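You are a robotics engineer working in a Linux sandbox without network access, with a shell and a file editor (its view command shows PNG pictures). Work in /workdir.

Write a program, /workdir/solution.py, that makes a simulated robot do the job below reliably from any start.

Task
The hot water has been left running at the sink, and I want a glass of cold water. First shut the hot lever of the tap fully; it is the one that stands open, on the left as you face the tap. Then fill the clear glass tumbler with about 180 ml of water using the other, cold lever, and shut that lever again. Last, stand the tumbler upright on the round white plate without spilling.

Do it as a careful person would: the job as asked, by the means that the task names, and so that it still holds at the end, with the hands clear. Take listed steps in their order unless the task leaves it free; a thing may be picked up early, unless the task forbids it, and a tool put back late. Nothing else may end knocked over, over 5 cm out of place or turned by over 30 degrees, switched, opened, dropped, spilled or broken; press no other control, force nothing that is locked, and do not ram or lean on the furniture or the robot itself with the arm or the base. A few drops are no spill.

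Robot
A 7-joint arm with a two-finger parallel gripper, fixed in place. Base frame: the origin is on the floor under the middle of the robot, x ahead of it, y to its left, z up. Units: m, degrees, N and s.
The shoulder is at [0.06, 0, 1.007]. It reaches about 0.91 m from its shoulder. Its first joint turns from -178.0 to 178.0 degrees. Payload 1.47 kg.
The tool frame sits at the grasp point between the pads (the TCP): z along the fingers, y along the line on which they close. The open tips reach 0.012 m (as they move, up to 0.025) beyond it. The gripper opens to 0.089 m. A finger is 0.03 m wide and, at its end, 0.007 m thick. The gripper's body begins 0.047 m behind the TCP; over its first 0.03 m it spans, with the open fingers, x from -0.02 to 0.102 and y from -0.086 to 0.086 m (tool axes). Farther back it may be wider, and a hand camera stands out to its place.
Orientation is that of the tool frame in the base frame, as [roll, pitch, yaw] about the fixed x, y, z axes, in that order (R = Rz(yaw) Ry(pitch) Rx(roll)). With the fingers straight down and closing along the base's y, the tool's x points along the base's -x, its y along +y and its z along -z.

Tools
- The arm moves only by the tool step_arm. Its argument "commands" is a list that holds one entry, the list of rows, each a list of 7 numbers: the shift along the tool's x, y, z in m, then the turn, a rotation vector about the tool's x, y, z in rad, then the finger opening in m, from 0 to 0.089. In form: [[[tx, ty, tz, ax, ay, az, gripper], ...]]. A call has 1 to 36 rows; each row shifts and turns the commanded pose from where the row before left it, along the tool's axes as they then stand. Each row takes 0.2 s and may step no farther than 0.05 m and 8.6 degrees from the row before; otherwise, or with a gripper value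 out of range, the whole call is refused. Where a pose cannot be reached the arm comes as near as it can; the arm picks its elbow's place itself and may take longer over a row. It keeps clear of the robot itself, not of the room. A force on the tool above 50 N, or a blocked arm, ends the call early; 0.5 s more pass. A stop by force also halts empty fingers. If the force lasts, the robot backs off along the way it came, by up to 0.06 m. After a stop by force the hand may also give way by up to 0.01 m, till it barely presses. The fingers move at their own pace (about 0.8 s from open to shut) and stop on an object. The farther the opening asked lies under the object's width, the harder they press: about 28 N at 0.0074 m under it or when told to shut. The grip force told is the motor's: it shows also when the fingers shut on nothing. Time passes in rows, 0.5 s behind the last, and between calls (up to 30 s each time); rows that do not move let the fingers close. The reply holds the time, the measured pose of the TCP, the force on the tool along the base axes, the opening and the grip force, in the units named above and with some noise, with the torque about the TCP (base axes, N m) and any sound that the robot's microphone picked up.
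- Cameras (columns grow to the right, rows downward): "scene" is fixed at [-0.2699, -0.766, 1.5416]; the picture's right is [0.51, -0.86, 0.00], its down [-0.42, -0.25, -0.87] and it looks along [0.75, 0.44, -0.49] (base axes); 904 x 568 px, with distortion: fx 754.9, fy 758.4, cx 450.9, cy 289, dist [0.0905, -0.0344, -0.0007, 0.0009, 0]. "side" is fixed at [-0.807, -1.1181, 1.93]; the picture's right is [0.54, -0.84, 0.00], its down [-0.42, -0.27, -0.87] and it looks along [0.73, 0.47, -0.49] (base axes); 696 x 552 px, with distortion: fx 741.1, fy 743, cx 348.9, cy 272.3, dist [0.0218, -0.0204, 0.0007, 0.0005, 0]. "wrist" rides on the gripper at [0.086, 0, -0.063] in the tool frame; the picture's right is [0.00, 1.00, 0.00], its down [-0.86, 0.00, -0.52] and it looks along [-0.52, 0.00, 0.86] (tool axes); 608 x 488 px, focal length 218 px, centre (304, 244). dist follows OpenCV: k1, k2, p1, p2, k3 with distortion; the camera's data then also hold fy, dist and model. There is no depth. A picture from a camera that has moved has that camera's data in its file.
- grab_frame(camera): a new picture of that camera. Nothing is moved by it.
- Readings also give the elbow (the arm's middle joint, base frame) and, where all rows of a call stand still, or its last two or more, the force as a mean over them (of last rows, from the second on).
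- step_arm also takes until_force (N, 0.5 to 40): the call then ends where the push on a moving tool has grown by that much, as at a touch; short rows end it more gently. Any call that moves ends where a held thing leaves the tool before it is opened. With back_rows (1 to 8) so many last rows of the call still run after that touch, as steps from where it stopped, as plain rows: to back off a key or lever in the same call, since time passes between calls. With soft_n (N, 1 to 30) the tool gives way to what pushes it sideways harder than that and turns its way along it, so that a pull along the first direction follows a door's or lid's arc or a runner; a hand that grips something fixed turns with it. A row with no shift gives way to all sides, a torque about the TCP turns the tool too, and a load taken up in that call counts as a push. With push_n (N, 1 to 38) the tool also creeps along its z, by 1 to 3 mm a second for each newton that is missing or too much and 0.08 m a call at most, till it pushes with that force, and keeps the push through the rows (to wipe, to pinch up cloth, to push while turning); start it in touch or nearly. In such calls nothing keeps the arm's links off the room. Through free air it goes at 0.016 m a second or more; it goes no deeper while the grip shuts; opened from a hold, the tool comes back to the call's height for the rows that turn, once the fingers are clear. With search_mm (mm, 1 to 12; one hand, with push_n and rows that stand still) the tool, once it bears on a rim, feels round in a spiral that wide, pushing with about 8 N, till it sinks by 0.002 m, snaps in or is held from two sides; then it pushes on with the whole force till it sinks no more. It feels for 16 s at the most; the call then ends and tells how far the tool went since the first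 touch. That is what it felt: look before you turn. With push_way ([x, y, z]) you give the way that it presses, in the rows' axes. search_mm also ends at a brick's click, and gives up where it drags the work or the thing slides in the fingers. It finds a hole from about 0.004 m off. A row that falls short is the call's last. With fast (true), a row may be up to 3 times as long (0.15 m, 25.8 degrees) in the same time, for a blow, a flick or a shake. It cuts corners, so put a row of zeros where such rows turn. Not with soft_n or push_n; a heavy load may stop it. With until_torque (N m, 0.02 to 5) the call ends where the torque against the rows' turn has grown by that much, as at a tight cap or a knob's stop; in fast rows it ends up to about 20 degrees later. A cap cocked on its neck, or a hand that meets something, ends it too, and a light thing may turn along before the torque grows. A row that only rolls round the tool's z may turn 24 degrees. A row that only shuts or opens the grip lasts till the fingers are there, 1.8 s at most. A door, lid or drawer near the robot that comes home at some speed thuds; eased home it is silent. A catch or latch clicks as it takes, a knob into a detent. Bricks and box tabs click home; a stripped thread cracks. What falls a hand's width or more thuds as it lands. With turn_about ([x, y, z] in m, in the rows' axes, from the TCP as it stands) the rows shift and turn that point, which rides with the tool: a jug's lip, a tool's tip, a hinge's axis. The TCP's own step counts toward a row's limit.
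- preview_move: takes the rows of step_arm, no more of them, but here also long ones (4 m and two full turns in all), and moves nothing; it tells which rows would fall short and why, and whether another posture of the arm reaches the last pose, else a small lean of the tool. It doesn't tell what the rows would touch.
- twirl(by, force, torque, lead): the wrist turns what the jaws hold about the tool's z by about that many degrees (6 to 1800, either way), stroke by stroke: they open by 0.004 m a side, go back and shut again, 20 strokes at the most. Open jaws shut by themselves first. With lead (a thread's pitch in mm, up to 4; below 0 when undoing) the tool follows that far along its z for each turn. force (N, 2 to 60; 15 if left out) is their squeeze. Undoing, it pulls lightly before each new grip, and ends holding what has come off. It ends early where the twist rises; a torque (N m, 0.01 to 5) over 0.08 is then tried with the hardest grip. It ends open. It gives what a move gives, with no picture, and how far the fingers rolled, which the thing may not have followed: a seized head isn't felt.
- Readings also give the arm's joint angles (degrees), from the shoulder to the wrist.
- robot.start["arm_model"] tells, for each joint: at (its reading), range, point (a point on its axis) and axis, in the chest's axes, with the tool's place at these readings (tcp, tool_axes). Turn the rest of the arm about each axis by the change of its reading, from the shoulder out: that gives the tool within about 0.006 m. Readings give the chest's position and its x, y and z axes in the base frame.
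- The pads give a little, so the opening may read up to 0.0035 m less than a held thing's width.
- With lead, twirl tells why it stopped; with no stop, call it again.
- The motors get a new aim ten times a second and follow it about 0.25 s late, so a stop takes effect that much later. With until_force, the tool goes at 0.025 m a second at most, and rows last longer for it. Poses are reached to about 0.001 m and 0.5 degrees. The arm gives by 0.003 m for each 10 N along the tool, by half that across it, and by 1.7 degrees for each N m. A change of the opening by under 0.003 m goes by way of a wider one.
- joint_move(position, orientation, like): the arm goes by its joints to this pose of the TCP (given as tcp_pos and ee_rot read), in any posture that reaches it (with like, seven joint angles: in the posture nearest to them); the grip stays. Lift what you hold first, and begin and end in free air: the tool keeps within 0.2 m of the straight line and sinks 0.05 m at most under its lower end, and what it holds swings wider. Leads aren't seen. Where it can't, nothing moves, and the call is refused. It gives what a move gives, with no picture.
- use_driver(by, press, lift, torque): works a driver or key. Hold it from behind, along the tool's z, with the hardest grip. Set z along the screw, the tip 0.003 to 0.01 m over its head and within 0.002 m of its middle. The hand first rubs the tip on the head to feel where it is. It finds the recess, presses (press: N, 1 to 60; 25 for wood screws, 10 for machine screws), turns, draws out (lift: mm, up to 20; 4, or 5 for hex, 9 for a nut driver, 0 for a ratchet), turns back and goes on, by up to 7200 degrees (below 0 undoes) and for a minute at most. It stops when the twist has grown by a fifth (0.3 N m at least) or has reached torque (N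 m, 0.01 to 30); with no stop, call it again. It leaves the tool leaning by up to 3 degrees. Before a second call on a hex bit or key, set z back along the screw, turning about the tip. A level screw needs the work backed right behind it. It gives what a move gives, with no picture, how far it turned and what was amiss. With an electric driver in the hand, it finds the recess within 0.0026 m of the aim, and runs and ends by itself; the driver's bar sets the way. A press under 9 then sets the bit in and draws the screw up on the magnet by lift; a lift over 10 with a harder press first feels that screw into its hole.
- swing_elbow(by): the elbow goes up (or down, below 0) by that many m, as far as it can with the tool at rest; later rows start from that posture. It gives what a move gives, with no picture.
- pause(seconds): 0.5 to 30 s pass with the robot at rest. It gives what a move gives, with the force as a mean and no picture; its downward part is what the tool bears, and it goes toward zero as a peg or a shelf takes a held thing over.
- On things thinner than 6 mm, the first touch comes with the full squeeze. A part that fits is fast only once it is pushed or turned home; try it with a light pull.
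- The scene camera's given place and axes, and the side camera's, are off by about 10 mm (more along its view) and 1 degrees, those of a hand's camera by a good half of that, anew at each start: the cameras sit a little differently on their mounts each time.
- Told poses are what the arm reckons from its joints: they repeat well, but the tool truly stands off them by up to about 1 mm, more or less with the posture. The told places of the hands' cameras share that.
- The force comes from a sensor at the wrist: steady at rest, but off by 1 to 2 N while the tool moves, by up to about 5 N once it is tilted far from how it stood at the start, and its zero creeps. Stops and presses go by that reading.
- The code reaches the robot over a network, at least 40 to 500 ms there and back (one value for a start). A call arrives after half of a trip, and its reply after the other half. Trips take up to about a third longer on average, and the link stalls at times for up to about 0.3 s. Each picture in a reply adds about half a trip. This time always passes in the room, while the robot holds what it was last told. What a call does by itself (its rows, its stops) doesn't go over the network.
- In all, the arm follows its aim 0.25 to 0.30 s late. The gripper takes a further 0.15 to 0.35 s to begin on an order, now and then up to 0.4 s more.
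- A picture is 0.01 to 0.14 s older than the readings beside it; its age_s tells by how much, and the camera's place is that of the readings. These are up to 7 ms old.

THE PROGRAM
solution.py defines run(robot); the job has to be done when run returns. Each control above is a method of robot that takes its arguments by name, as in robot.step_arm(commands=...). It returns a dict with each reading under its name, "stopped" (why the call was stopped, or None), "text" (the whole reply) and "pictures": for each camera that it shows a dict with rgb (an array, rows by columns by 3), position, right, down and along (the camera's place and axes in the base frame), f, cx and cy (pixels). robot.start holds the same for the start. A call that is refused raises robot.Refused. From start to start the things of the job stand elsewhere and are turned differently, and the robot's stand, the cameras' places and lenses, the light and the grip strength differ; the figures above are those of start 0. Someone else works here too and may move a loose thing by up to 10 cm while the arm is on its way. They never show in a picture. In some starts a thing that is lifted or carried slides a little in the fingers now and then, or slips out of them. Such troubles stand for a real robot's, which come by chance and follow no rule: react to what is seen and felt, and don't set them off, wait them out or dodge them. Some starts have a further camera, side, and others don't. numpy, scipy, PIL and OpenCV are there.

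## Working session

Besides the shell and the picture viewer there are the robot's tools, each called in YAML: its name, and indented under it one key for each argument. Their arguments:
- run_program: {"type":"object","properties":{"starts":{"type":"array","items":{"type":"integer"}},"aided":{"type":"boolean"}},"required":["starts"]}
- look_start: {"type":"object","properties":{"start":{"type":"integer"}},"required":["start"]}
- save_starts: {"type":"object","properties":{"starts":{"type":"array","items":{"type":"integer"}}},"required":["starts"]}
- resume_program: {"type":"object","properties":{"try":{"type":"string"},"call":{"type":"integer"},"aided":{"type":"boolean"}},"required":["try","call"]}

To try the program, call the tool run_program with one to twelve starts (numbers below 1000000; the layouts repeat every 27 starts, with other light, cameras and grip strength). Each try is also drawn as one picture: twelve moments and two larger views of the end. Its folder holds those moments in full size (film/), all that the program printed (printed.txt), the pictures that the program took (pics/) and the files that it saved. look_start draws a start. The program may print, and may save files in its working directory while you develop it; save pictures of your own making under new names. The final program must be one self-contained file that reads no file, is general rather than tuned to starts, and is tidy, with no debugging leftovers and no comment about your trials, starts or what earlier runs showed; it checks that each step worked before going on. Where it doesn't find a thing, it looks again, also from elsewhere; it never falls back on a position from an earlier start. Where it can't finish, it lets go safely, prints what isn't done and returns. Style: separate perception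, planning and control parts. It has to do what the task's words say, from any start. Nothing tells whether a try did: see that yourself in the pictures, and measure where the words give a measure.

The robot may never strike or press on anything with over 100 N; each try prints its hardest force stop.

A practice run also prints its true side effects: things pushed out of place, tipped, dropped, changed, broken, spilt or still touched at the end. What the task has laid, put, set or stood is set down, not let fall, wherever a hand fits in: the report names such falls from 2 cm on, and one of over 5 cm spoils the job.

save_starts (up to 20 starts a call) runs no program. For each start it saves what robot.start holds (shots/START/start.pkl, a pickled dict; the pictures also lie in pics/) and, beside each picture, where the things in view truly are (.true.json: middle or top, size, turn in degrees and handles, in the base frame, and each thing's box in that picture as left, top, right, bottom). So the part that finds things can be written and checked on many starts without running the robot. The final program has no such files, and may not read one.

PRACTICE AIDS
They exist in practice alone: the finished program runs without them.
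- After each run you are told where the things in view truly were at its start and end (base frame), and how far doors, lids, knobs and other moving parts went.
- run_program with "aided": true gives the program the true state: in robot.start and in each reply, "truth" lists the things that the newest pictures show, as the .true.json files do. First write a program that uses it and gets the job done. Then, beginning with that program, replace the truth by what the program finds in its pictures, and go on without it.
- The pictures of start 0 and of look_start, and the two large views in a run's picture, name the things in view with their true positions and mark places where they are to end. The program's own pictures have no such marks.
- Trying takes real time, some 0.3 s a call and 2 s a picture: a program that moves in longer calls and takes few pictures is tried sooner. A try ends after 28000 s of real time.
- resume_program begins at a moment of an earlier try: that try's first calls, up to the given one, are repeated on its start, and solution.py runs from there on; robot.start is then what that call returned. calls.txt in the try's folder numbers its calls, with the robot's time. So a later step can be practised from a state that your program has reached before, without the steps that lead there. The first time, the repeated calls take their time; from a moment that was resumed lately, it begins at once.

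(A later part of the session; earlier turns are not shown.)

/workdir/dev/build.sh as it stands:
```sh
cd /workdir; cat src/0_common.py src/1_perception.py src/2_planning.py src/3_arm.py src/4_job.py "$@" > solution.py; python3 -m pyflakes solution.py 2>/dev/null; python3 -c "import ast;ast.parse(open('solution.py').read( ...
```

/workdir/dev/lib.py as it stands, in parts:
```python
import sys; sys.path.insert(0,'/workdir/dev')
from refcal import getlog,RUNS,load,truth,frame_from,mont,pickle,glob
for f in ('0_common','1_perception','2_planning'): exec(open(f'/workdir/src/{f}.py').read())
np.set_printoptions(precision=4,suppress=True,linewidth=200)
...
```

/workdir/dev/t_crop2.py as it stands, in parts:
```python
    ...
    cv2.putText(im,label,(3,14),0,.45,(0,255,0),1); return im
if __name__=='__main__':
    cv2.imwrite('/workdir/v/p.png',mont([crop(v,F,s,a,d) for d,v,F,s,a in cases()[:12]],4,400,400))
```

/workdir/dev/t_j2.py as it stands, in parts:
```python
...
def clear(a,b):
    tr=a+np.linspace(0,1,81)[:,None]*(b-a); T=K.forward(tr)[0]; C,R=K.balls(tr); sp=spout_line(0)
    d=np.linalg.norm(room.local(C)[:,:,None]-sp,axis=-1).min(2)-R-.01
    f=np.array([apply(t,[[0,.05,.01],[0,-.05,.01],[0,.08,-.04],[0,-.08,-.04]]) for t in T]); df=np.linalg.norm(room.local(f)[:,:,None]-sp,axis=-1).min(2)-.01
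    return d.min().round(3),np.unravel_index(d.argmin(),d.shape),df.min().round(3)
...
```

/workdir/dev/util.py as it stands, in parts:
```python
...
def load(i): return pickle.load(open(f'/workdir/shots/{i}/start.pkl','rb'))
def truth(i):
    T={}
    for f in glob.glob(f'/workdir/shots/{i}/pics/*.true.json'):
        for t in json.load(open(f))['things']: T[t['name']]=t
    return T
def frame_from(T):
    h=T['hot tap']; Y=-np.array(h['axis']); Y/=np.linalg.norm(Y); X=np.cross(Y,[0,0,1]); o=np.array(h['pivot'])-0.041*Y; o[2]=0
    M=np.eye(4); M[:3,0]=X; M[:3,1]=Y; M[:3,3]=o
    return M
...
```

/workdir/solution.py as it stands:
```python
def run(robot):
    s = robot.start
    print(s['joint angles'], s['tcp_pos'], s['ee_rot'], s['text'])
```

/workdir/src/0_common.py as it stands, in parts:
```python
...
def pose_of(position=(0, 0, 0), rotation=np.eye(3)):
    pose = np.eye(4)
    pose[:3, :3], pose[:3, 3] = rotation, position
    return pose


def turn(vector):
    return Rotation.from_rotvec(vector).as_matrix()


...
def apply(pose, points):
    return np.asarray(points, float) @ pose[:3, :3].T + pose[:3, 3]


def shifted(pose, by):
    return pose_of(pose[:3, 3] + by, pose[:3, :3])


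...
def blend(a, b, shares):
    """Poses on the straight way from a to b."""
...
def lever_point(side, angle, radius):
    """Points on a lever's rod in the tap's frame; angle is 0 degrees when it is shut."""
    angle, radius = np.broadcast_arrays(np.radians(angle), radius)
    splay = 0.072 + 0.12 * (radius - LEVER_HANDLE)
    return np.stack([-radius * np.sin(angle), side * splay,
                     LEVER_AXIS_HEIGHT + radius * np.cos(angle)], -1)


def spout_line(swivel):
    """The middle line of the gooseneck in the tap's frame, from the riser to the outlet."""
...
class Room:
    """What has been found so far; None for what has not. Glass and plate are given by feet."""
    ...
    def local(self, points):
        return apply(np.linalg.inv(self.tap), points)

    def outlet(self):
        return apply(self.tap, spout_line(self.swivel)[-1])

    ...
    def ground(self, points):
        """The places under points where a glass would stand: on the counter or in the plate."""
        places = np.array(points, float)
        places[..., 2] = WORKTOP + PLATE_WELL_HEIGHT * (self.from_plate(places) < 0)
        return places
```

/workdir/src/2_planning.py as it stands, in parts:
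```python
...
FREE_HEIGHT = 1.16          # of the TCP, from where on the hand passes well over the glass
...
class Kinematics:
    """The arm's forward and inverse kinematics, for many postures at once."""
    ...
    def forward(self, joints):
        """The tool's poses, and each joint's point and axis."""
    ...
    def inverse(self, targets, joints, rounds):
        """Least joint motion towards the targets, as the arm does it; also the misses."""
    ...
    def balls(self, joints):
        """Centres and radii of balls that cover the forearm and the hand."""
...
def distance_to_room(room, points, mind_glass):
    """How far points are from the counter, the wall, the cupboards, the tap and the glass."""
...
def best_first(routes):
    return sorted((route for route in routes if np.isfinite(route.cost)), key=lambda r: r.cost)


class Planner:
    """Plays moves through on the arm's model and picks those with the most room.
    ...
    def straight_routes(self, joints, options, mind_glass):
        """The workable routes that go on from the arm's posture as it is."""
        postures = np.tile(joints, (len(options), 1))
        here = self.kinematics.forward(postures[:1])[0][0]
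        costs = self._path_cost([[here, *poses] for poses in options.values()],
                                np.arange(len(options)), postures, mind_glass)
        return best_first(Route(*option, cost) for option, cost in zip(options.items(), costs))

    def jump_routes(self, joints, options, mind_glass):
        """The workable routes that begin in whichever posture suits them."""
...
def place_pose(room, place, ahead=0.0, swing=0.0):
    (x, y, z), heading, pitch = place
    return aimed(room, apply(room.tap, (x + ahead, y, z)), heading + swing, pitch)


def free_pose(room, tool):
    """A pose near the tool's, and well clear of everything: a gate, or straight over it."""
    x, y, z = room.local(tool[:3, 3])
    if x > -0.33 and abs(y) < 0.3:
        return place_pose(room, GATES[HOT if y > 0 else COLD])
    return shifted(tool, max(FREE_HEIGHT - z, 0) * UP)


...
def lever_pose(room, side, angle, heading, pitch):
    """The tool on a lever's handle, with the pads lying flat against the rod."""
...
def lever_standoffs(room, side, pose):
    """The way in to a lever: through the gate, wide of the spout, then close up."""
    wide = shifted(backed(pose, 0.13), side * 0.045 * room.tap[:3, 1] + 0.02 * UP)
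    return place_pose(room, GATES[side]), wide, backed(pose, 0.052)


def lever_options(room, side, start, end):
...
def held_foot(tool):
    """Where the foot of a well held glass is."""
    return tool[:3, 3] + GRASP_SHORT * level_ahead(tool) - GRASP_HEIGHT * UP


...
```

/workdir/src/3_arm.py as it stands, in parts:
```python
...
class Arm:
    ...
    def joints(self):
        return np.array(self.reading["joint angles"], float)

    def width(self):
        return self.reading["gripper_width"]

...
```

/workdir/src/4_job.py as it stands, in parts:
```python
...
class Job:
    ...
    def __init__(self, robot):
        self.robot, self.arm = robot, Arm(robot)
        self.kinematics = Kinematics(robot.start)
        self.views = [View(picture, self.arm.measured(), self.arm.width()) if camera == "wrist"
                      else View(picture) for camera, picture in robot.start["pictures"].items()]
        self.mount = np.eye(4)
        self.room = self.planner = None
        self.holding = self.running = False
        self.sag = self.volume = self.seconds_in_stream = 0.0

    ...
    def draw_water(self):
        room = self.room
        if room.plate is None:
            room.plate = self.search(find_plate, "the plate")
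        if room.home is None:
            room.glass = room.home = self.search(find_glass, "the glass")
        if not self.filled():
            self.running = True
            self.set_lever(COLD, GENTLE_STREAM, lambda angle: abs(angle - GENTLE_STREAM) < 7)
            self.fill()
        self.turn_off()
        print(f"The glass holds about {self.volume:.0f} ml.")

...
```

```bash
cd /workdir; python3 - <<'E'
p='src/2_planning.py'; s=open(p).read()
s=s.replace("    if x > -0.33 and abs(y) < 0.3:\n","    if x > -0.33 and abs(y) < 0.3 and z < FREE_HEIGHT:\n")
open(p,'w').write(s)
E
cat > dev/fake.py <<'E'
# kinematic stand-in for the robot: checks the program's flow and its planning without pictures
import sys,time; sys.path.insert(0,'/workdir/dev')
import util
exec(''.join(open(f'/workdir/src/{f}.py').read() for f in ('0_common','1_perception','2_planning','3_arm','4_job')))
np.set_printoptions(precision=3,suppress=True,linewidth=200)
class Fake:
    class Refused(Exception): pass
    def __init__(s,i,move=None,pmove=None):
        s.start=util.load(i); T=util.truth(i); s.room=Room(util.frame_from(T)); s.K=Kinematics(s.start); s.q=np.array(s.start['joint angles'])
        s.room.glass=np.r_[T['tumbler']['centre'][:2],WORKTOP]; s.room.plate=np.r_[T['plate']['top'][:2],WORKTOP]; s.lev={HOT:60.,COLD:0.}
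        s.cmd=s.K.forward(s.q[None])[0][0]; s.open=.089; s.w=.089; s.held=None; s.onlever=None; s.t=0; s.vol=0; s.worst={}; s.jumps=0; s.move=move; s.pmove=pmove; s.calls=0; s.pics=0
    def reply(s,stop=None):
        s.calls+=1; s.t+=.3
        return {'tcp_pos':s.cmd[:3,3].copy(),'ee_rot':Rotation.from_matrix(s.cmd[:3,:3]).as_euler('xyz',degrees=True),'joint angles':s.q.copy(),'gripper_width':s.w,'stopped':stop,'time_s':s.t}
    def note(s,k,v):
        if v<s.worst.get(k,(9,))[0]: s.worst[k]=(round(float(v),3),round(s.t))
    def check(s):
        C,R=s.K.balls(s.q[None]); T=s.K.forward(s.q[None])[0][0]
        s.note('arm',(distance_to_room(s.room,C,False)-R).min())
        f=apply(T,[[x,y*(s.w/2+d),z] for x in (-.015,.015) for y in (1,-1) for d,z in ((.007,.02),(.03,-.035))])
        s.note('fing',np.linalg.norm(s.room.local(f)[:,None]-spout_line(0)[9:],axis=-1).min()-.011)
        s.note('lim',np.minimum(s.q-s.K.limits[:,0],s.K.limits[:,1]-s.q).min()/100)
    def step_arm(s,commands,until_force=None,soft_n=None):
        rows=commands[0]; assert 1<=len(rows)<=36; s.t+=.5
        for r in rows:
            assert np.linalg.norm(r[:3])<=.05 and np.degrees(np.linalg.norm(r[3:6]))<=8.6,r
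            s.t+=max(.2,np.linalg.norm(r[:3])/.025 if until_force else 0); new=s.cmd@pose_of(r[:3],turn(r[3:6])); stop=None
            if s.held is not None:
                foot=apply(new,s.held); g=s.room.ground(foot)
                if foot[2]<g[2]-.0005: new=shifted(new,g-foot); foot=g; stop='force'; assert until_force
                s.room.glass=foot
                if np.linalg.norm((foot-s.room.outlet())[:2])<.038: s.vol+=.2*.75*s.lev[COLD]
            if s.onlever:
                x,_,z=s.room.local(new[:3,3]); a=np.degrees(np.arctan2(-x,z-LEVER_AXIS_HEIGHT))
                if a<-3: new=s.cmd; stop='force'; assert until_force
                s.lev[s.onlever]=max(a,0)
            q,miss=s.K.inverse(new[None],s.q[None],6); s.note('-jerk',-np.abs(q[0]-s.q).max()/100); s.q=q[0]; s.cmd=new; s.note('-miss',-miss[0]); s.check()
            if r[6]!=s.open:
                s.open=s.w=r[6]; s.held=s.onlever=None; p=new[:3,3]
                for side in (HOT,COLD):
                    if r[6]==0 and np.linalg.norm(apply(s.room.tap,lever_point(side,s.lev[side],LEVER_HANDLE))-p)<.01: s.onlever=side; s.w=.013
                if r[6]==ON_GLASS and np.linalg.norm(held_foot(new)-s.room.glass)<.01: s.held=apply(np.linalg.inv(new),s.room.glass); s.w=.078
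            if s.move is not None and np.linalg.norm(new[:3,3]-s.room.glass)<.18: s.room.glass=s.room.glass+s.room.tap[:3,:3]@np.r_[s.move,0]; s.move=None
            if s.pmove is not None and s.held is not None and s.vol>100 and s.lev[COLD]<1: s.room.plate=s.room.plate+s.room.tap[:3,:3]@np.r_[s.pmove,0]; s.pmove=None
            if stop: return s.reply(stop)
        return s.reply()
    def joint_move(s,position,orientation,like):
        a,b=s.q,np.array(like); s.jumps+=1; s.t+=1+np.abs(b-a).max()/45
        for u in np.linspace(0,1,20): s.q=a+u*(b-a); s.check()
        s.cmd=pose_of(position,Rotation.from_euler('xyz',orientation,degrees=True).as_matrix()); return s.reply()
    def pause(s,seconds): s.t+=seconds+.5; return s.reply()
    def grab_frame(s,camera): s.pics+=1; s.t+=.3; return {'pictures':{'wrist':None}}
class View:
    def __init__(s,p,tool=None,opening=None): s.tool=tool
    def remount(s,m): pass
find_sink=lambda v:(R.room.tap,2); fit_sink=lambda v,t,m,r:(R.room.tap,m,1); find_swivel=lambda v,r:0.; find_lever=lambda v,r,side:R.lev[side]
find_glass=lambda v,r,near=None:R.room.glass.copy(); find_plate=lambda v,r,near=None:R.room.plate.copy(); find_held_glass=lambda v:pose_of(R.room.glass); water_volume=lambda v,g:R.vol
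_reach=Job.reach; LOG=[]
def reach(self,o,m):
    r=_reach(self,o,m); LOG.append('NONE' if r is None else ('J' if r.posture is not None else '')+'%.1f'%r.cost); return r
Job.reach=reach
if __name__=='__main__':
    print=lambda *a,_p=print,**k: None if a[0].startswith(('Done','The glass holds')) else _p(*a,**k)
    for a in sys.argv[1:]:
        i,*m=a.split(','); m=[float(x) for x in m]; R=Fake(int(i),m[:2] or None,m[2:] or None); LOG.clear(); t=time.process_time(); run(R)
        print(a,' '.join(LOG),'| t',round(R.t),'calls',R.calls,'pics',R.pics,'cpu',round(time.process_time()-t),'vol',round(R.vol),R.worst,flush=True)
E
export OMP_NUM_THREADS=1; (python3 dev/fake.py $(seq 0 2 26) > /tmp/a.txt 2>&1 &  python3 dev/fake.py $(seq 1 2 26) > /tmp/b.txt 2>&1; wait); cat /tmp/a.txt /tmp/b.txt
```

```text
0 0.3 0.5 0.2 0.3 J2.4 0.7 J1.5 0.6 1.3 1.6 0.6 0.8 | t 299 calls 123 pics 35 cpu 11 vol 178 {'-jerk': (-0.132, 14), '-miss': (-0.0, 298), 'arm': (0.02, 160), 'fing': (0.042, 47), 'lim': (0.278, 23)}
2 0.3 0.5 0.1 0.5 J3.5 0.4 J1.5 0.6 1.4 J1.6 0.6 0.6 | t 293 calls 119 pics 34 cpu 10 vol 178 {'-jerk': (-0.149, 34), '-miss': (-0.0, 293), 'arm': (0.02, 163), 'fing': (0.047, 226), 'lim': (0.135, 60)}
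4 0.4 0.4 0.1 0.5 J3.0 0.5 J1.3 0.4 1.3 0.9 0.5 0.6 | t 295 calls 119 pics 34 cpu 10 vol 178 {'-jerk': (-0.256, 34), '-miss': (-0.0, 295), 'arm': (0.02, 162), 'fing': (0.055, 47), 'lim': (0.093, 38)}
6 0.4 0.4 0.2 0.7 2.4 0.5 1.2 0.6 J1.9 0.8 0.5 0.6 | t 298 calls 122 pics 35 cpu 10 vol 178 {'-jerk': (-0.14, 33), '-miss': (-0.0, 298), 'arm': (0.018, 35), 'fing': (0.036, 48), 'lim': (0.209, 180)}
8 0.3 0.5 0.3 0.7 2.1 0.5 1.3 0.9 J1.8 J2.1 0.5 0.6 | t 293 calls 122 pics 35 cpu 10 vol 178 {'-jerk': (-0.148, 91), '-miss': (-0.0, 293), 'arm': (0.019, 35), 'fing': (0.042, 48), 'lim': (0.165, 196)}
10 0.5 0.5 0.1 0.5 2.5 0.7 J1.2 0.5 1.3 1.0 0.6 0.7 | t 296 calls 119 pics 34 cpu 10 vol 178 {'-jerk': (-0.288, 34), '-miss': (-0.0, 296), 'arm': (0.02, 162), 'fing': (0.055, 228), 'lim': (0.158, 36)}
12 0.4 0.6 0.1 0.5 J2.8 0.6 J1.3 0.5 1.3 1.0 0.6 0.6 | t 294 calls 119 pics 34 cpu 10 vol 178 {'-jerk': (-0.25, 33), '-miss': (-0.0, 293), 'arm': (0.02, 162), 'fing': (0.055, 47), 'lim': (0.11, 37)}
14 0.3 0.6 0.2 0.5 J3.5 0.4 J1.5 0.6 1.4 1.4 0.7 0.8 | t 291 calls 121 pics 34 cpu 10 vol 178 {'-jerk': (-0.169, 234), '-miss': (-0.0, 291), 'arm': (0.02, 162), 'fing': (0.047, 228), 'lim': (0.121, 251)}
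16 0.4 0.5 0.2 0.3 J2.6 J0.8 0.7 0.5 1.2 J2.2 0.5 0.5 | t 291 calls 122 pics 35 cpu 10 vol 178 {'-jerk': (-0.154, 32), '-miss': (-0.0, 290), 'arm': (0.02, 156), 'fing': (0.042, 47), 'lim': (0.199, 183)}
18 0.2 0.5 0.2 0.5 J3.2 0.7 J1.5 0.5 1.4 J1.5 0.5 1.0 | t 304 calls 125 pics 36 cpu 10 vol 178 {'-jerk': (-0.147, 32), '-miss': (-0.0, 304), 'arm': (0.02, 162), 'fing': (0.047, 227), 'lim': (0.086, 59)}
20 0.4 0.6 0.2 0.6 J3.5 0.4 J1.5 0.6 1.4 J1.6 0.6 0.7 | t 299 calls 121 pics 35 cpu 10 vol 178 {'-jerk': (-0.149, 33), '-miss': (-0.0, 298), 'arm': (0.02, 162), 'fing': (0.047, 226), 'lim': (0.134, 60)}
22 J0.8 0.5 0.4 J0.9 J2.4 0.6 1.5 0.8 J1.8 1.3 0.6 0.6 | t 295 calls 122 pics 35 cpu 10 vol 178 {'arm': (0.02, 157), 'fing': (0.042, 47), 'lim': (0.283, 182), '-jerk': (-0.131, 32), '-miss': (-0.0, 295)}
24 J0.9 0.4 0.1 0.5 J2.8 0.5 J1.3 0.5 1.3 1.0 0.5 0.7 | t 295 calls 121 pics 34 cpu 10 vol 178 {'arm': (0.02, 160), 'fing': (0.055, 227), 'lim': (0.11, 37), '-jerk': (-0.238, 31), '-miss': (-0.0, 294)}
26 0.3 0.6 0.2 0.5 J3.5 0.4 J1.5 0.6 1.4 1.4 0.7 0.8 | t 292 calls 121 pics 34 cpu 11 vol 178 {'-jerk': (-0.174, 234), '-miss': (-0.0, 292), 'arm': (0.02, 162), 'fing': (0.047, 228), 'lim': (0.137, 251)}
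1 0.3 0.6 0.1 0.6 J2.9 0.6 J1.3 0.5 1.3 1.0 0.6 0.6 | t 293 calls 119 pics 34 cpu 11 vol 178 {'-jerk': (-0.25, 33), '-miss': (-0.0, 293), 'arm': (0.02, 162), 'fing': (0.055, 47), 'lim': (0.11, 37)}
3 0.2 0.6 0.2 0.8 J3.9 0.3 1.1 0.6 1.6 J1.7 0.6 0.7 | t 290 calls 120 pics 34 cpu 10 vol 178 {'-jerk': (-0.166, 32), '-miss': (-0.0, 290), 'arm': (0.018, 34), 'fing': (0.036, 47), 'lim': (0.104, 87)}
5 0.3 0.5 0.1 0.5 J3.1 0.5 J1.3 0.5 1.3 1.0 0.5 0.7 | t 300 calls 123 pics 35 cpu 10 vol 178 {'-jerk': (-0.26, 32), '-miss': (-0.0, 300), 'arm': (0.02, 161), 'fing': (0.055, 228), 'lim': (0.089, 36)}
7 0.2 0.4 0.2 0.5 J2.7 0.4 1.0 0.6 J1.9 J1.6 0.5 0.6 | t 292 calls 122 pics 35 cpu 10 vol 178 {'-jerk': (-0.157, 50), '-miss': (-0.0, 292), 'arm': (0.018, 34), 'fing': (0.036, 47), 'lim': (0.132, 195)}
9 0.3 0.5 0.3 0.8 2.2 0.6 1.5 0.8 J1.8 1.4 0.6 0.6 | t 297 calls 122 pics 35 cpu 10 vol 178 {'-jerk': (-0.131, 33), '-miss': (-0.0, 297), 'arm': (0.02, 159), 'fing': (0.043, 48), 'lim': (0.283, 183)}
11 0.3 0.5 0.1 0.4 J3.8 0.3 1.1 0.6 1.6 J1.7 0.6 0.7 | t 289 calls 120 pics 34 cpu 9 vol 178 {'-jerk': (-0.166, 32), '-miss': (-0.0, 289), 'arm': (0.018, 33), 'fing': (0.036, 46), 'lim': (0.103, 86)}
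13 0.4 0.6 0.1 0.6 J2.8 0.6 J1.3 0.5 1.3 1.0 0.6 0.7 | t 299 calls 121 pics 35 cpu 10 vol 178 {'-jerk': (-0.25, 33), '-miss': (-0.0, 298), 'arm': (0.02, 162), 'fing': (0.055, 47), 'lim': (0.11, 37)}
15 0.4 0.6 0.1 0.5 J2.4 0.6 J1.3 0.5 1.4 1.1 0.6 0.6 | t 293 calls 119 pics 34 cpu 9 vol 178 {'-jerk': (-0.201, 33), '-miss': (-0.0, 293), 'arm': (0.02, 162), 'fing': (0.055, 47), 'lim': (0.16, 1)}
17 0.3 0.5 0.1 0.4 J3.8 0.3 1.1 0.6 1.6 J1.7 0.6 0.7 | t 289 calls 120 pics 34 cpu 9 vol 178 {'-jerk': (-0.166, 32), '-miss': (-0.0, 289), 'arm': (0.018, 33), 'fing': (0.036, 46), 'lim': (0.104, 86)}
19 0.3 0.6 0.2 0.3 J2.4 0.6 1.5 0.8 J1.8 1.4 0.6 0.6 | t 295 calls 122 pics 35 cpu 10 vol 178 {'-jerk': (-0.149, 14), '-miss': (-0.0, 295), 'arm': (0.02, 157), 'fing': (0.042, 47), 'lim': (0.283, 117)}
21 0.3 J0.9 0.1 0.5 1.8 0.6 J1.4 0.5 1.4 1.3 0.6 0.7 | t 298 calls 121 pics 34 cpu 10 vol 178 {'-jerk': (-0.184, 34), '-miss': (-0.0, 297), 'arm': (0.02, 164), 'fing': (0.055, 231), 'lim': (0.226, 36)}
23 0.4 0.5 0.1 0.5 J3.5 0.6 J1.5 0.5 1.3 1.1 0.6 0.7 | t 296 calls 119 pics 34 cpu 10 vol 178 {'-jerk': (-0.144, 28), '-miss': (-0.0, 296), 'arm': (0.02, 164), 'fing': (0.047, 230), 'lim': (0.098, 60)}
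25 0.4 0.6 0.1 0.6 J2.9 0.6 J1.3 0.5 1.3 1.0 0.6 0.6 | t 293 calls 119 pics 34 cpu 9 vol 178 {'-jerk': (-0.251, 33), '-miss': (-0.0, 293), 'arm': (0.02, 162), 'fing': (0.055, 47), 'lim': (0.109, 37)}
```

```bash
cd /workdir; cat > dev/t_hot.py <<'E'
from fake import *
import fake
np.set_printoptions(precision=0,suppress=True,linewidth=200)
for i in (10,5,3,2):
    R=Fake(i); P=Planner(R.K,R.room); g=place_pose(R.room,GATES[HOT]); x,y=R.room.tap[:2,3]; b=np.degrees(np.arctan2(g[1,3],g[0,3]-.06))
    q=R.K.inverse(g[None],np.array([[b,-40,0,125,0,60,0.]]),40)[0][0]
    o=lever_options(R.room,HOT,60,-12); rs=best_first(P.straight_routes(q,o,True)+P.jump_routes(q,o,True)); print(i,q)
    seen=set()
    for r in rs:
        if r.choice not in seen: seen.add(r.choice); print('  ',r.choice,round(r.cost,2),r.posture)
    r=rs[0]; q=(r.posture if r.posture is not None else q)[None]
    for a,b in zip(r.poses,r.poses[1:]):
        for k,t in enumerate(blend(a,b,np.linspace(0,1,17))):
            q,_=R.K.inverse(t[None],q,4)
            if k==16 or (k%4==0 and k and a is r.poses[0]):
                C,Rr=R.K.balls(q); d=(distance_to_room(R.room,C,True)-Rr)[0]; print('      ',q[0],{int(j):int(d[j]*1000) for j in np.where(d<.04)[0]})
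E
cd dev; python3 t_hot.py
```

```text
10 [ 13. -39.  11. 122.  -6.  59.  21.]
   (30, 34) 2.74 [ 47. -39.  -9. 121. -29.  65.  38.]
   (20, 34) 3.03 [ 47. -39.  -9. 121. -29.  65.  38.]
   (20, 42) 3.21 [ 32. -38.  -0. 121. -20.  61.  31.]
   (30, 42) 4.07 [ 47. -39.  -9. 121. -29.  65.  38.]
   (10, 42) 4.28 [-45. -60.  35. 119.  44.  74. -17.]
   (10, 34) 4.9 [-45. -60.  35. 119.  44.  74. -17.]
       [ 39. -37. -10. 133. -42.  43.  50.] {}
       [ 24. -27.  -6. 138. -66.  22.  77.] {}
       [  13.  -13.    1.  132. -111.   22.  126.] {}
       [  15.    1.    2.  128. -132.   39.  154.] {}
       [   9.   15.   -2.  115. -145.   35.  164.] {8: 26}
       [   8.   24.   -2.  103. -146.   32.  164.] {15: 31}
       [  10.   26.   -6.   96. -119.   24.  142.] {}
       [  9.  29.  -4.  89. -88.  27. 109.] {}
       [  7.  35.   2.  78. -68.  38.  83.] {}
       [  7.  42.   4.  67. -64.  45.  69.] {}
       [  9.  33.   5.  75. -65.  47.  71.] {}
       [ 17.  27.   8.  76. -62.  60.  71.] {}
       [ 25. -38.   4. 122. -15.  60.  28.] {}
5 [ 60. -45.  11. 125.  -6.  62.  21.]
   (30, 34) 2.96 [ 92. -44.  -6. 124. -29.  68.  39.]
   (20, 34) 3.18 [ 92. -44.  -6. 124. -29.  68.  39.]
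   (20, 42) 3.56 [ 92. -44.  -6. 124. -29.  68.  39.]
   (10, 42) 3.87 [  3. -64.  30. 122.  42.  77. -17.]
   (30, 42) 4.24 [ 92. -44.  -6. 124. -29.  68.  39.]
   (10, 34) 4.36 [  3. -64.  30. 122.  42.  77. -17.]
       [ 85. -44.  -8. 137. -41.  47.  50.] {}
       [ 70. -35.  -6. 144. -64.  24.  74.] {}
       [  56.  -20.    3.  138. -110.   21.  126.] {}
       [  58.   -5.    4.  135. -132.   40.  155.] {}
       [  53.   10.   -1.  122. -147.   37.  166.] {8: 26}
       [  51.   19.   -1.  111. -149.   34.  167.] {15: 31}
       [  53.   20.   -4.  104. -124.   26.  146.] {}
       [ 54.  23.  -4.  98. -93.  27. 114.] {}
       [ 52.  28.   1.  88. -71.  36.  88.] {}
       [ 52.  34.   3.  79. -67.  42.  74.] {}
       [ 55.  26.   4.  86. -67.  45.  75.] {}
       [ 62.  19.   8.  86. -63.  58.  74.] {}
       [ 75. -44.   3. 124. -17.  64.  30.] {}
3 [ 54. -40.   6. 123.  -3.  57.  11.]
   (10, 42) 3.83 [ -8. -58.  32. 120.  47.  75. -27.]
   (10, 34) 4.02 [ -8. -58.  32. 120.  47.  75. -27.]
   (30, 34) 4.07 [ 88. -42. -14. 122. -28.  63.  30.]
   (20, 42) 4.09 [ -8. -58.  32. 120.  47.  75. -27.]
   (20, 34) 4.29 [ -8. -58.  32. 120.  47.  75. -27.]
   (30, 42) 4.91 [ -8. -58.  32. 120.  47.  75. -27.]
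       [-11. -59.  42. 129.  57.  57. -31.] {}
       [-15. -54.  55. 133.  71.  38. -37.] {}
       [-26. -44.  73. 129.  93.  17. -54.] {}
       [-46. -53.  88. 119. 129.  17. -77.] {}
       [-67. -62.  97. 107. 137.  26. -80.] {8: 17}
       [-77. -66. 102.  96. 137.  25. -76.] {}
       [-81. -61. 105.  91. 112.  22. -58.] {}
       [-84. -63. 103.  85.  91.  28. -38.] {}
       [-90. -66. 100.  75.  80.  38. -27.] {}
       [-96. -69. 100.  66.  76.  42. -25.] {8: 21}
       [-87. -63.  96.  76.  75.  43. -28.] {}
       [-72. -59.  85.  84.  67.  49. -22.] {13: 36}
       [-15. -62.  33. 119.  53.  81. -31.] {}
2 [  7. -45.   2. 126.  -1.  59.   5.]
   (30, 34) 3.39 [ 75. -58. -26. 122. -52.  82.  43.]
   (20, 34) 3.58 [ 75. -58. -26. 122. -52.  82.  43.]
   (10, 42) 3.58 [-56. -60.  28. 122.  49.  79. -34.]
   (20, 42) 3.69 [ 75. -58. -26. 122. -52.  82.  43.]
   (10, 34) 3.77 [-56. -60.  28. 122.  49.  79. -34.]
   (30, 42) 4.35 [-56. -60.  28. 122.  49.  79. -34.]
       [ 72. -61. -35. 134. -68.  65.  53.] {}
       [ 70. -56. -47. 140. -92.  49.  72.] {}
       [  77.  -48.  -63.  139. -123.   45.  101.] {}
       [  94.  -45.  -82.  135. -148.   55.  125.] {}
       [ 106.  -52.  -99.  119. -158.   47.  124.] {8: 26}
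       [ 115.  -57. -105.  107. -159.   44.  121.] {15: 31}
       [ 120.  -54. -105.  102. -140.   46.  111.] {}
       [ 128.  -53. -106.   93. -122.   53.   96.] {}
       [ 137.  -55. -108.   81. -111.   61.   79.] {}
       [ 145.  -58. -111.   71. -109.   65.   67.] {}
       [ 140.  -51. -107.   80. -106.   68.   70.] {}
       [ 142.  -43. -101.   85.  -99.   77.   72.] {}
       [ 88. -63. -27. 121. -59.  92.  48.] {}
```

```bash
cd /workdir; cat > dev/t_hot2.py <<'E'
from fake import *
import fake
np.set_printoptions(precision=1,suppress=True,linewidth=220)
def stroke(room, side, start, end, style, count):
    heading, up, tl = style
    tilt = min(1.0, tl / max(start, end, 1.0))
    return [lever_pose(room, side, angle, heading, up - tilt * max(angle, 0)) for angle in np.linspace(start, end, count)]
ST=[(h,p,t) for t in (22,10) for h in (10,20,30,40) for p in (34,42,50)]; print(ST)
for i in (0,1,2,3,4,5,6,7,8,10,11,14,16,18,21):
    R=Fake(i); P=Planner(R.K,R.room); g=place_pose(R.room,GATES[HOT]); x,y=R.room.tap[:2,3]; b=np.degrees(np.arctan2(g[1,3],g[0,3]-.06))
    q=R.K.inverse(g[None],np.array([[b,-40,0,125,0,60,0.]]),40)[0][0]; o={}
    for st in ST:
        s=stroke(R.room,HOT,60,-12,st,5); o[st]=[*lever_standoffs(R.room,HOT,s[0]),*s,*lever_standoffs(R.room,HOT,s[-1])[::-1]]
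    c={r.choice:r.cost for r in P.straight_routes(q,o,True)}; print(str(i).rjust(2),np.array([c.get(s,np.inf) for s in ST]))
E
cd dev; python3 t_hot2.py; grep -h "^stroke\|^hot_near" ../runs/00[67]*/printed.txt | cut -c1-150 | head -40
```

```text
[(10, 34, 22), (10, 42, 22), (10, 50, 22), (20, 34, 22), (20, 42, 22), (20, 50, 22), (30, 34, 22), (30, 42, 22), (30, 50, 22), (40, 34, 22), (40, 42, 22), (40, 50, 22), (10, 34, 10), (10, 42, 10), (10, 50, 10), (20, 34, 10), (20, 42, 10), (20, 50, 10), (30, 34, 10), (30, 42, 10), (30, 50, 10), (40, 34, 10), (40, 42, 10), (40, 50, 10)]
 0 [ inf  5.   inf  inf  1.8  inf  inf  2.3  inf  inf 10.9  inf  inf  inf  inf  2.1  inf  inf  inf  inf  inf  8.9  6.5  inf]
 1 [ inf  inf  inf  8.5 10.4  inf  7.9  8.6  inf  inf  inf  inf  inf  inf  inf  9.2  3.5  inf  7.4  4.5  inf  6.5  inf  inf]
 2 [ inf  inf  inf  inf 10.   inf  inf  8.3  inf  inf  9.1  inf  inf  inf  inf  8.4  5.2  inf  7.1 15.2  inf  5.1 10.8  inf]
 3 [ inf  inf  inf  9.8 10.3  inf  inf  8.6  inf  inf  inf  inf  inf  inf  inf  9.4  3.6  inf  7.4  4.5  inf  6.5  inf  inf]
 4 [ inf  inf  inf  8.7  8.9  inf  9.2  8.   inf  inf  8.9  inf  inf  inf  inf  7.6 11.6  inf  6.9  9.9  inf  7.2 10.1  inf]
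 5 [ inf  inf  inf  8.7  9.1  inf  8.7  8.   inf  inf  8.8  inf  inf  inf  inf  7.8  8.5  inf  6.8 10.7  inf  6.3 10.3  inf]
 6 [12.5  3.1  inf  inf 10.6  inf  inf  inf  inf  inf  inf  inf  9.5  3.6  inf  8.9  2.4  inf  inf 10.6  inf  inf 12.1  inf]
 7 [12.4  3.1  inf  inf 10.6  inf  inf  inf  inf  inf  inf  inf  9.5  3.6  inf  8.9  2.4  inf  inf 10.5  inf  inf 12.1  inf]
 8 [ inf  4.8  inf  inf  1.8  inf  inf  2.4  inf  inf 10.8  inf  inf  inf  inf  2.   inf  inf  inf  inf  inf  8.8  6.2  inf]
10 [ inf  inf  inf  8.6 10.5  inf  8.   8.7  inf  inf  inf  inf  inf  inf  inf  9.3  3.5  inf  7.4  4.4  inf  6.5  inf  inf]
11 [ inf  inf  inf  9.8 10.3  inf  inf  8.6  inf  inf  inf  inf  inf  inf  inf  9.4  3.6  inf  7.4  4.5  inf  6.5  inf  inf]
14 [inf inf inf inf inf inf inf inf inf inf inf inf inf inf inf inf 4.2 inf inf 5.3 inf inf inf inf]
16 [inf inf inf inf inf inf inf inf inf inf 5.2 inf inf inf inf inf inf inf inf inf inf inf inf inf]
18 [inf inf inf inf inf inf inf inf inf inf inf inf inf inf inf inf inf inf inf inf inf inf inf inf]
21 [inf inf inf 5.4 2.6 inf 4.9 inf inf inf inf inf inf inf inf 2.1 3.  inf 1.9 inf inf inf inf inf]
hot_near 23.0 err [0.0004 0.1834] F [0.26, -0.02, 0.01] T [-0.02, -0.01, -0.01] w 0.04 0.1 q [-54  17 -22 131 -34 -44  31] None [('hot ', 60.0), ('tum
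stroke 32.2 err [0.0072 1.2392] F [-10.7, 10.1, 4.3] T [0.43, -0.5, 0.06] w 0.0141 26.8 q [-69  25   8  95 -38  15  28] None [0.0078 0.0689 1.0332]
stroke 61.1 err [0.0045 0.935 ] F [3.3, -12.2, 0.5] T [0.01, -0.42, 0.1] w 0.0128 28.0 q [ -93   38   11   81   90   53 -120] None [-0.0273 -0.074   1
stroke 175.6 err [0. 0.] F [-1.3, 4.5, 0.3] T [-0.32, -0.02, 0.04] w 0.0128 28.1 q [-88  48  10  56  50  56 -75] stopped in row 10: the force on the t
hot_near 18.6 err [0.0003 0.2409] F [-0.67, -0.14, 0.48] T [-0.06, 0.01, -0.06] w 0.04 0.0 q [  31   18   14  105 -147   18  157] None [('hot ', 60.0)
stroke 27.7 err [0. 0.] F [-0.5, 1.5, 0.1] T [0.12, -0.04, 0.01] w 0.0128 27.1 q [ 41  43  14  62 -55  47  60] stopped in row 18: the force on the too
stroke 58.0 err [0.0034 0.6692] F [5.8, 5.6, 0.3] T [0.37, 0.03, 0.01] w 0.0128 28.1 q [  12   39   21   80   99   31 -124] None [-0.0248 -0.0712  1.0
stroke 184.9 err [0. 0.] F [-2.7, 0.1, 0.2] T [0.0, -0.27, -0.05] w 0.0128 27.7 q [ 33  48 -13  57  66  47 -69] stopped in row 9: the force on the too
hot_near 23.6 err [0.0004 0.2549] F [-0.11, -0.45, -1.63] T [-0.13, -0.11, 0.05] w 0.04 0.0 q [-53  20 -13 126 -19 -38  21] None [('hot ', 60.0), ('tu
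stroke 34.2 err [0. 0.] F [1.0, 1.1, 0.5] T [0.07, -0.41, -0.01] w 0.0133 27.7 q [-42  32 -18  85 -13  17  18] stopped in row 19: the force on the too
stroke 69.8 err [0.0044 1.062 ] F [4.6, -10.5, -1.1] T [0.03, -0.7, 0.29] w 0.0129 28.3 q [ -80   40    2   78   97   51 -119] None [-0.027  -0.0717  
stroke 207.6 err [0. 0.] F [-2.7, 4.2, -0.9] T [-0.18, -0.25, 0.13] w 0.0129 27.7 q [-75  52  -4  48  59  57 -72] stopped in row 10: the force on the 
hot_near 19.9 err [0.0006 0.2662] F [1.57, -0.31, 0.69] T [-0.08, 0.14, 0.27] w 0.0395 0.0 q [  33   18   11  105 -147   18  159] None [('hot ', 60.0)
stroke 29.3 err [0. 0.] F [2.2, -0.8, 0.6] T [0.63, 0.14, 0.14] w 0.0129 28.3 q [ 42  45  12  59 -53  47  57] stopped in row 19: the force on the tool
stroke 59.8 err [0.0033 0.5782] F [10.2, 3.5, 0.8] T [0.19, 0.28, 0.47] w 0.0129 27.3 q [  13   39   19   80   99   32 -124] None [-0.0249 -0.0726  1.
stroke 185.0 err [0. 0.] F [1.7, 0.8, 0.8] T [-0.26, -0.11, 0.03] w 0.0129 27.4 q [ 33  48 -13  57  66  48 -69] stopped in row 9: the force on the too
hot_near 18.4 err [0.0004 0.2665] F [-0.77, -0.55, 0.2] T [0.02, 0.02, 0.08] w 0.0395 0.1 q [   4   15    4  115 -146   36  163] None [('hot ', 60.0),
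stroke 27.3 err [0. 0.] F [0.3, 0.1, 1.1] T [0.29, -0.16, 0.03] w 0.0129 27.8 q [  3  38   9  72 -67  43  75] stopped in row 19: the force on the tool
stroke 57.4 err [0.0013 0.5263] F [2.3, -0.9, 0.5] T [0.22, -0.06, 0.21] w 0.0129 28.0 q [ -19   33    3   88  105   44 -128] None [-0.0269 -0.0719  1
stroke 178.9 err [0. 0.] F [-3.0, -0.3, 1.2] T [-0.29, -0.26, 0.01] w 0.0129 28.3 q [ -8  44 -15  64  70  54 -77] stopped in row 9: the force on the t
hot_near 19.0 err [0.0004 0.2086] F [-0.05, 0.34, 0.35] T [-0.01, 0.04, -0.04] w 0.0399 0.1 q [ 109  -43 -104  118 -158   44  133] None [('hot ', 60.0
stroke 28.3 err [0. 0.] F [-1.1, -1.0, 0.0] T [0.35, -0.23, -0.02] w 0.0143 27.2 q [ 144  -53 -116   74 -104   60   71] stopped in row 19: the force o
stroke 57.8 err [0.0044 1.1739] F [11.3, -1.5, 1.1] T [0.42, -0.27, 0.04] w 0.0129 28.2 q [ -33   38   13   82  100   38 -124] None [-0.027  -0.0726  
hot_near 20.2 err [0.0004 0.2785] F [0.58, -0.12, 0.11] T [-0.01, 0.02, 0.01] w 0.04 0.0 q [ 109  -43 -104  118 -157   44  133] None [('hot ', 60.0), 
stroke 29.3 err [0. 0.] F [0.5, 0.3, 1.2] T [0.07, 0.01, 0.05] w 0.0128 28.1 q [ 142  -52 -115   77 -103   59   74] stopped in row 18: the force on th
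stroke 60.1 err [0.0021 0.1815] F [5.9, -2.7, 0.0] T [0.24, 0.1, 0.25] w 0.0128 28.0 q [ -33   38   13   80   97   39 -120] None [-0.0235 -0.0736  1.0
stroke 186.1 err [0. 0.] F [1.7, -0.8, -0.5] T [-0.16, -0.06, 0.09] w 0.0128 28.4 q [-18  48 -10  57  63  50 -70] stopped in row 9: the force on the t
hot_near 17.2 err [0.0005 0.0847] F [0.93, -0.54, 1.25] T [0.14, 0.14, -0.05] w 0.0396 0.0 q [-53  20 -12 126 -18 -38  21] None [('hot ', 60.0), ('tum
stroke 26.4 err [0. 0.] F [-0.6, 0.0, 0.9] T [0.22, -0.34, -0.01] w 0.0131 28.2 q [-42  32 -18  86 -12  17  17] stopped in row 19: the force on the to
stroke 53.5 err [0.0048 0.5894] F [3.3, -13.8, 1.4] T [0.11, -0.08, 0.18] w 0.0129 27.9 q [ -82   40    5   78   95   49 -119] None [-0.0286 -0.0761  
stroke 168.9 err [0. 0.] F [1.0, 1.5, 0.2] T [-0.25, 0.26, 0.0] w 0.0129 28.0 q [-68  55 -24  45  75  64 -73] stopped in row 10: the force on the tool
hot_near 22.5 err [0.0006 0.2909] F [0.38, -0.02, -0.49] T [-0.07, -0.03, -0.06] w 0.0395 0.0 q [ -38   10    2  122 -144   37  163] None [('hot ', 60
stroke 32.6 err [0. 0.] F [-1.0, -1.3, -0.6] T [0.09, -0.27, 0.03] w 0.0144 23.1 q [-38  32   5  80 -67  43  77] stopped in row 19: the force on the t
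stroke 67.1 err [0.0015 0.3492] F [0.8, -5.8, -0.6] T [0.26, -0.14, 0.23] w 0.0127 24.3 q [ -69   28    7   96  104   44 -130] None [-0.0238 -0.0732  
stroke 203.5 err [0. 0.] F [0.5, 1.0, 0.3] T [-0.49, 0.04, 0.06] w 0.0127 24.0 q [-52  35 -14  76  71  51 -82] stopped in row 9: the force on the tool
hot_near 19.8 err [0.0005 0.1531] F [-0.88, 0.16, 0.01] T [0.0, -0.02, -0.09] w 0.0399 0.1 q [  50   10    3  122 -147   37  166] None [('hot ', 60.0)
stroke 29.6 err [0. 0.] F [-1.4, -1.9, 1.1] T [0.26, 0.04, -0.01] w 0.0144 26.9 q [ 51  32   4  81 -67  41  76] stopped in row 19: the force on the to
stroke 60.9 err [0.0018 0.3998] F [2.9, 1.8, 0.2] T [-0.03, 0.02, -0.01] w 0.0129 27.7 q [  17   29   11   94  101   44 -129] None [-0.0235 -0.0733  1
stroke 217.5 err [0. 0.] F [-1.5, 0.8, 0.8] T [-0.19, -0.38, -0.1] w 0.0129 27.6 q [ 26  35   2  75  60  47 -79] stopped in row 9: the force on the to
hot_near 20.5 err [0.0003 0.1673] F [-0.55, -0.62, -0.96] T [-0.11, -0.09, 0.09] w 0.04 0.1 q [  39  -35  -90  133 -164   40  144] None [('hot ', 60.0
```

```bash
cd /workdir && ls && ls dev src runs && wc -l src/*
```

```text
dev
pics
runs
shots
solution.py
src
start0
v
dev:
avg.py
ba.py
base.py
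best.pkl
build.sh
cheat.py
collect.py
e1.py
e2.py
e3.py
fake.py
fit.pkl
kin.py
lg.py
lib.py
lv.npy
mkcal.py
plantest.py
pm.py
refcal.pkl
refcal.py
slip1.py
src_ctx3
t_coarse.py
t_crop.py
t_crop2.py
t_crop3.py
t_fit.py
t_glass.py
t_held.py
t_hot.py
t_hot2.py
t_j.py
t_j2.py
t_j3.py
t_j4.py
t_lev.py
t_ov.py
t_ov2.py
t_tube.py
t_tube2.py
t_z.py
top.py
tune.py
util.py
wrap.py

runs:
003_start1
004_start1
005_start1
006_start16
006_start3
007_start0
007_start11
007_start13
007_start2
007_start20
007_start22
007_start24
007_start5
007_start7
007_start9
008_start7
009_start24
009_start7
010_start24

src:
0_common.py
1_perception.py
2_planning.py
3_arm.py
4_job.py
  142 src/0_common.py
  449 src/1_perception.py
  365 src/2_planning.py
   89 src/3_arm.py
  424 src/4_job.py
 1469 total
```

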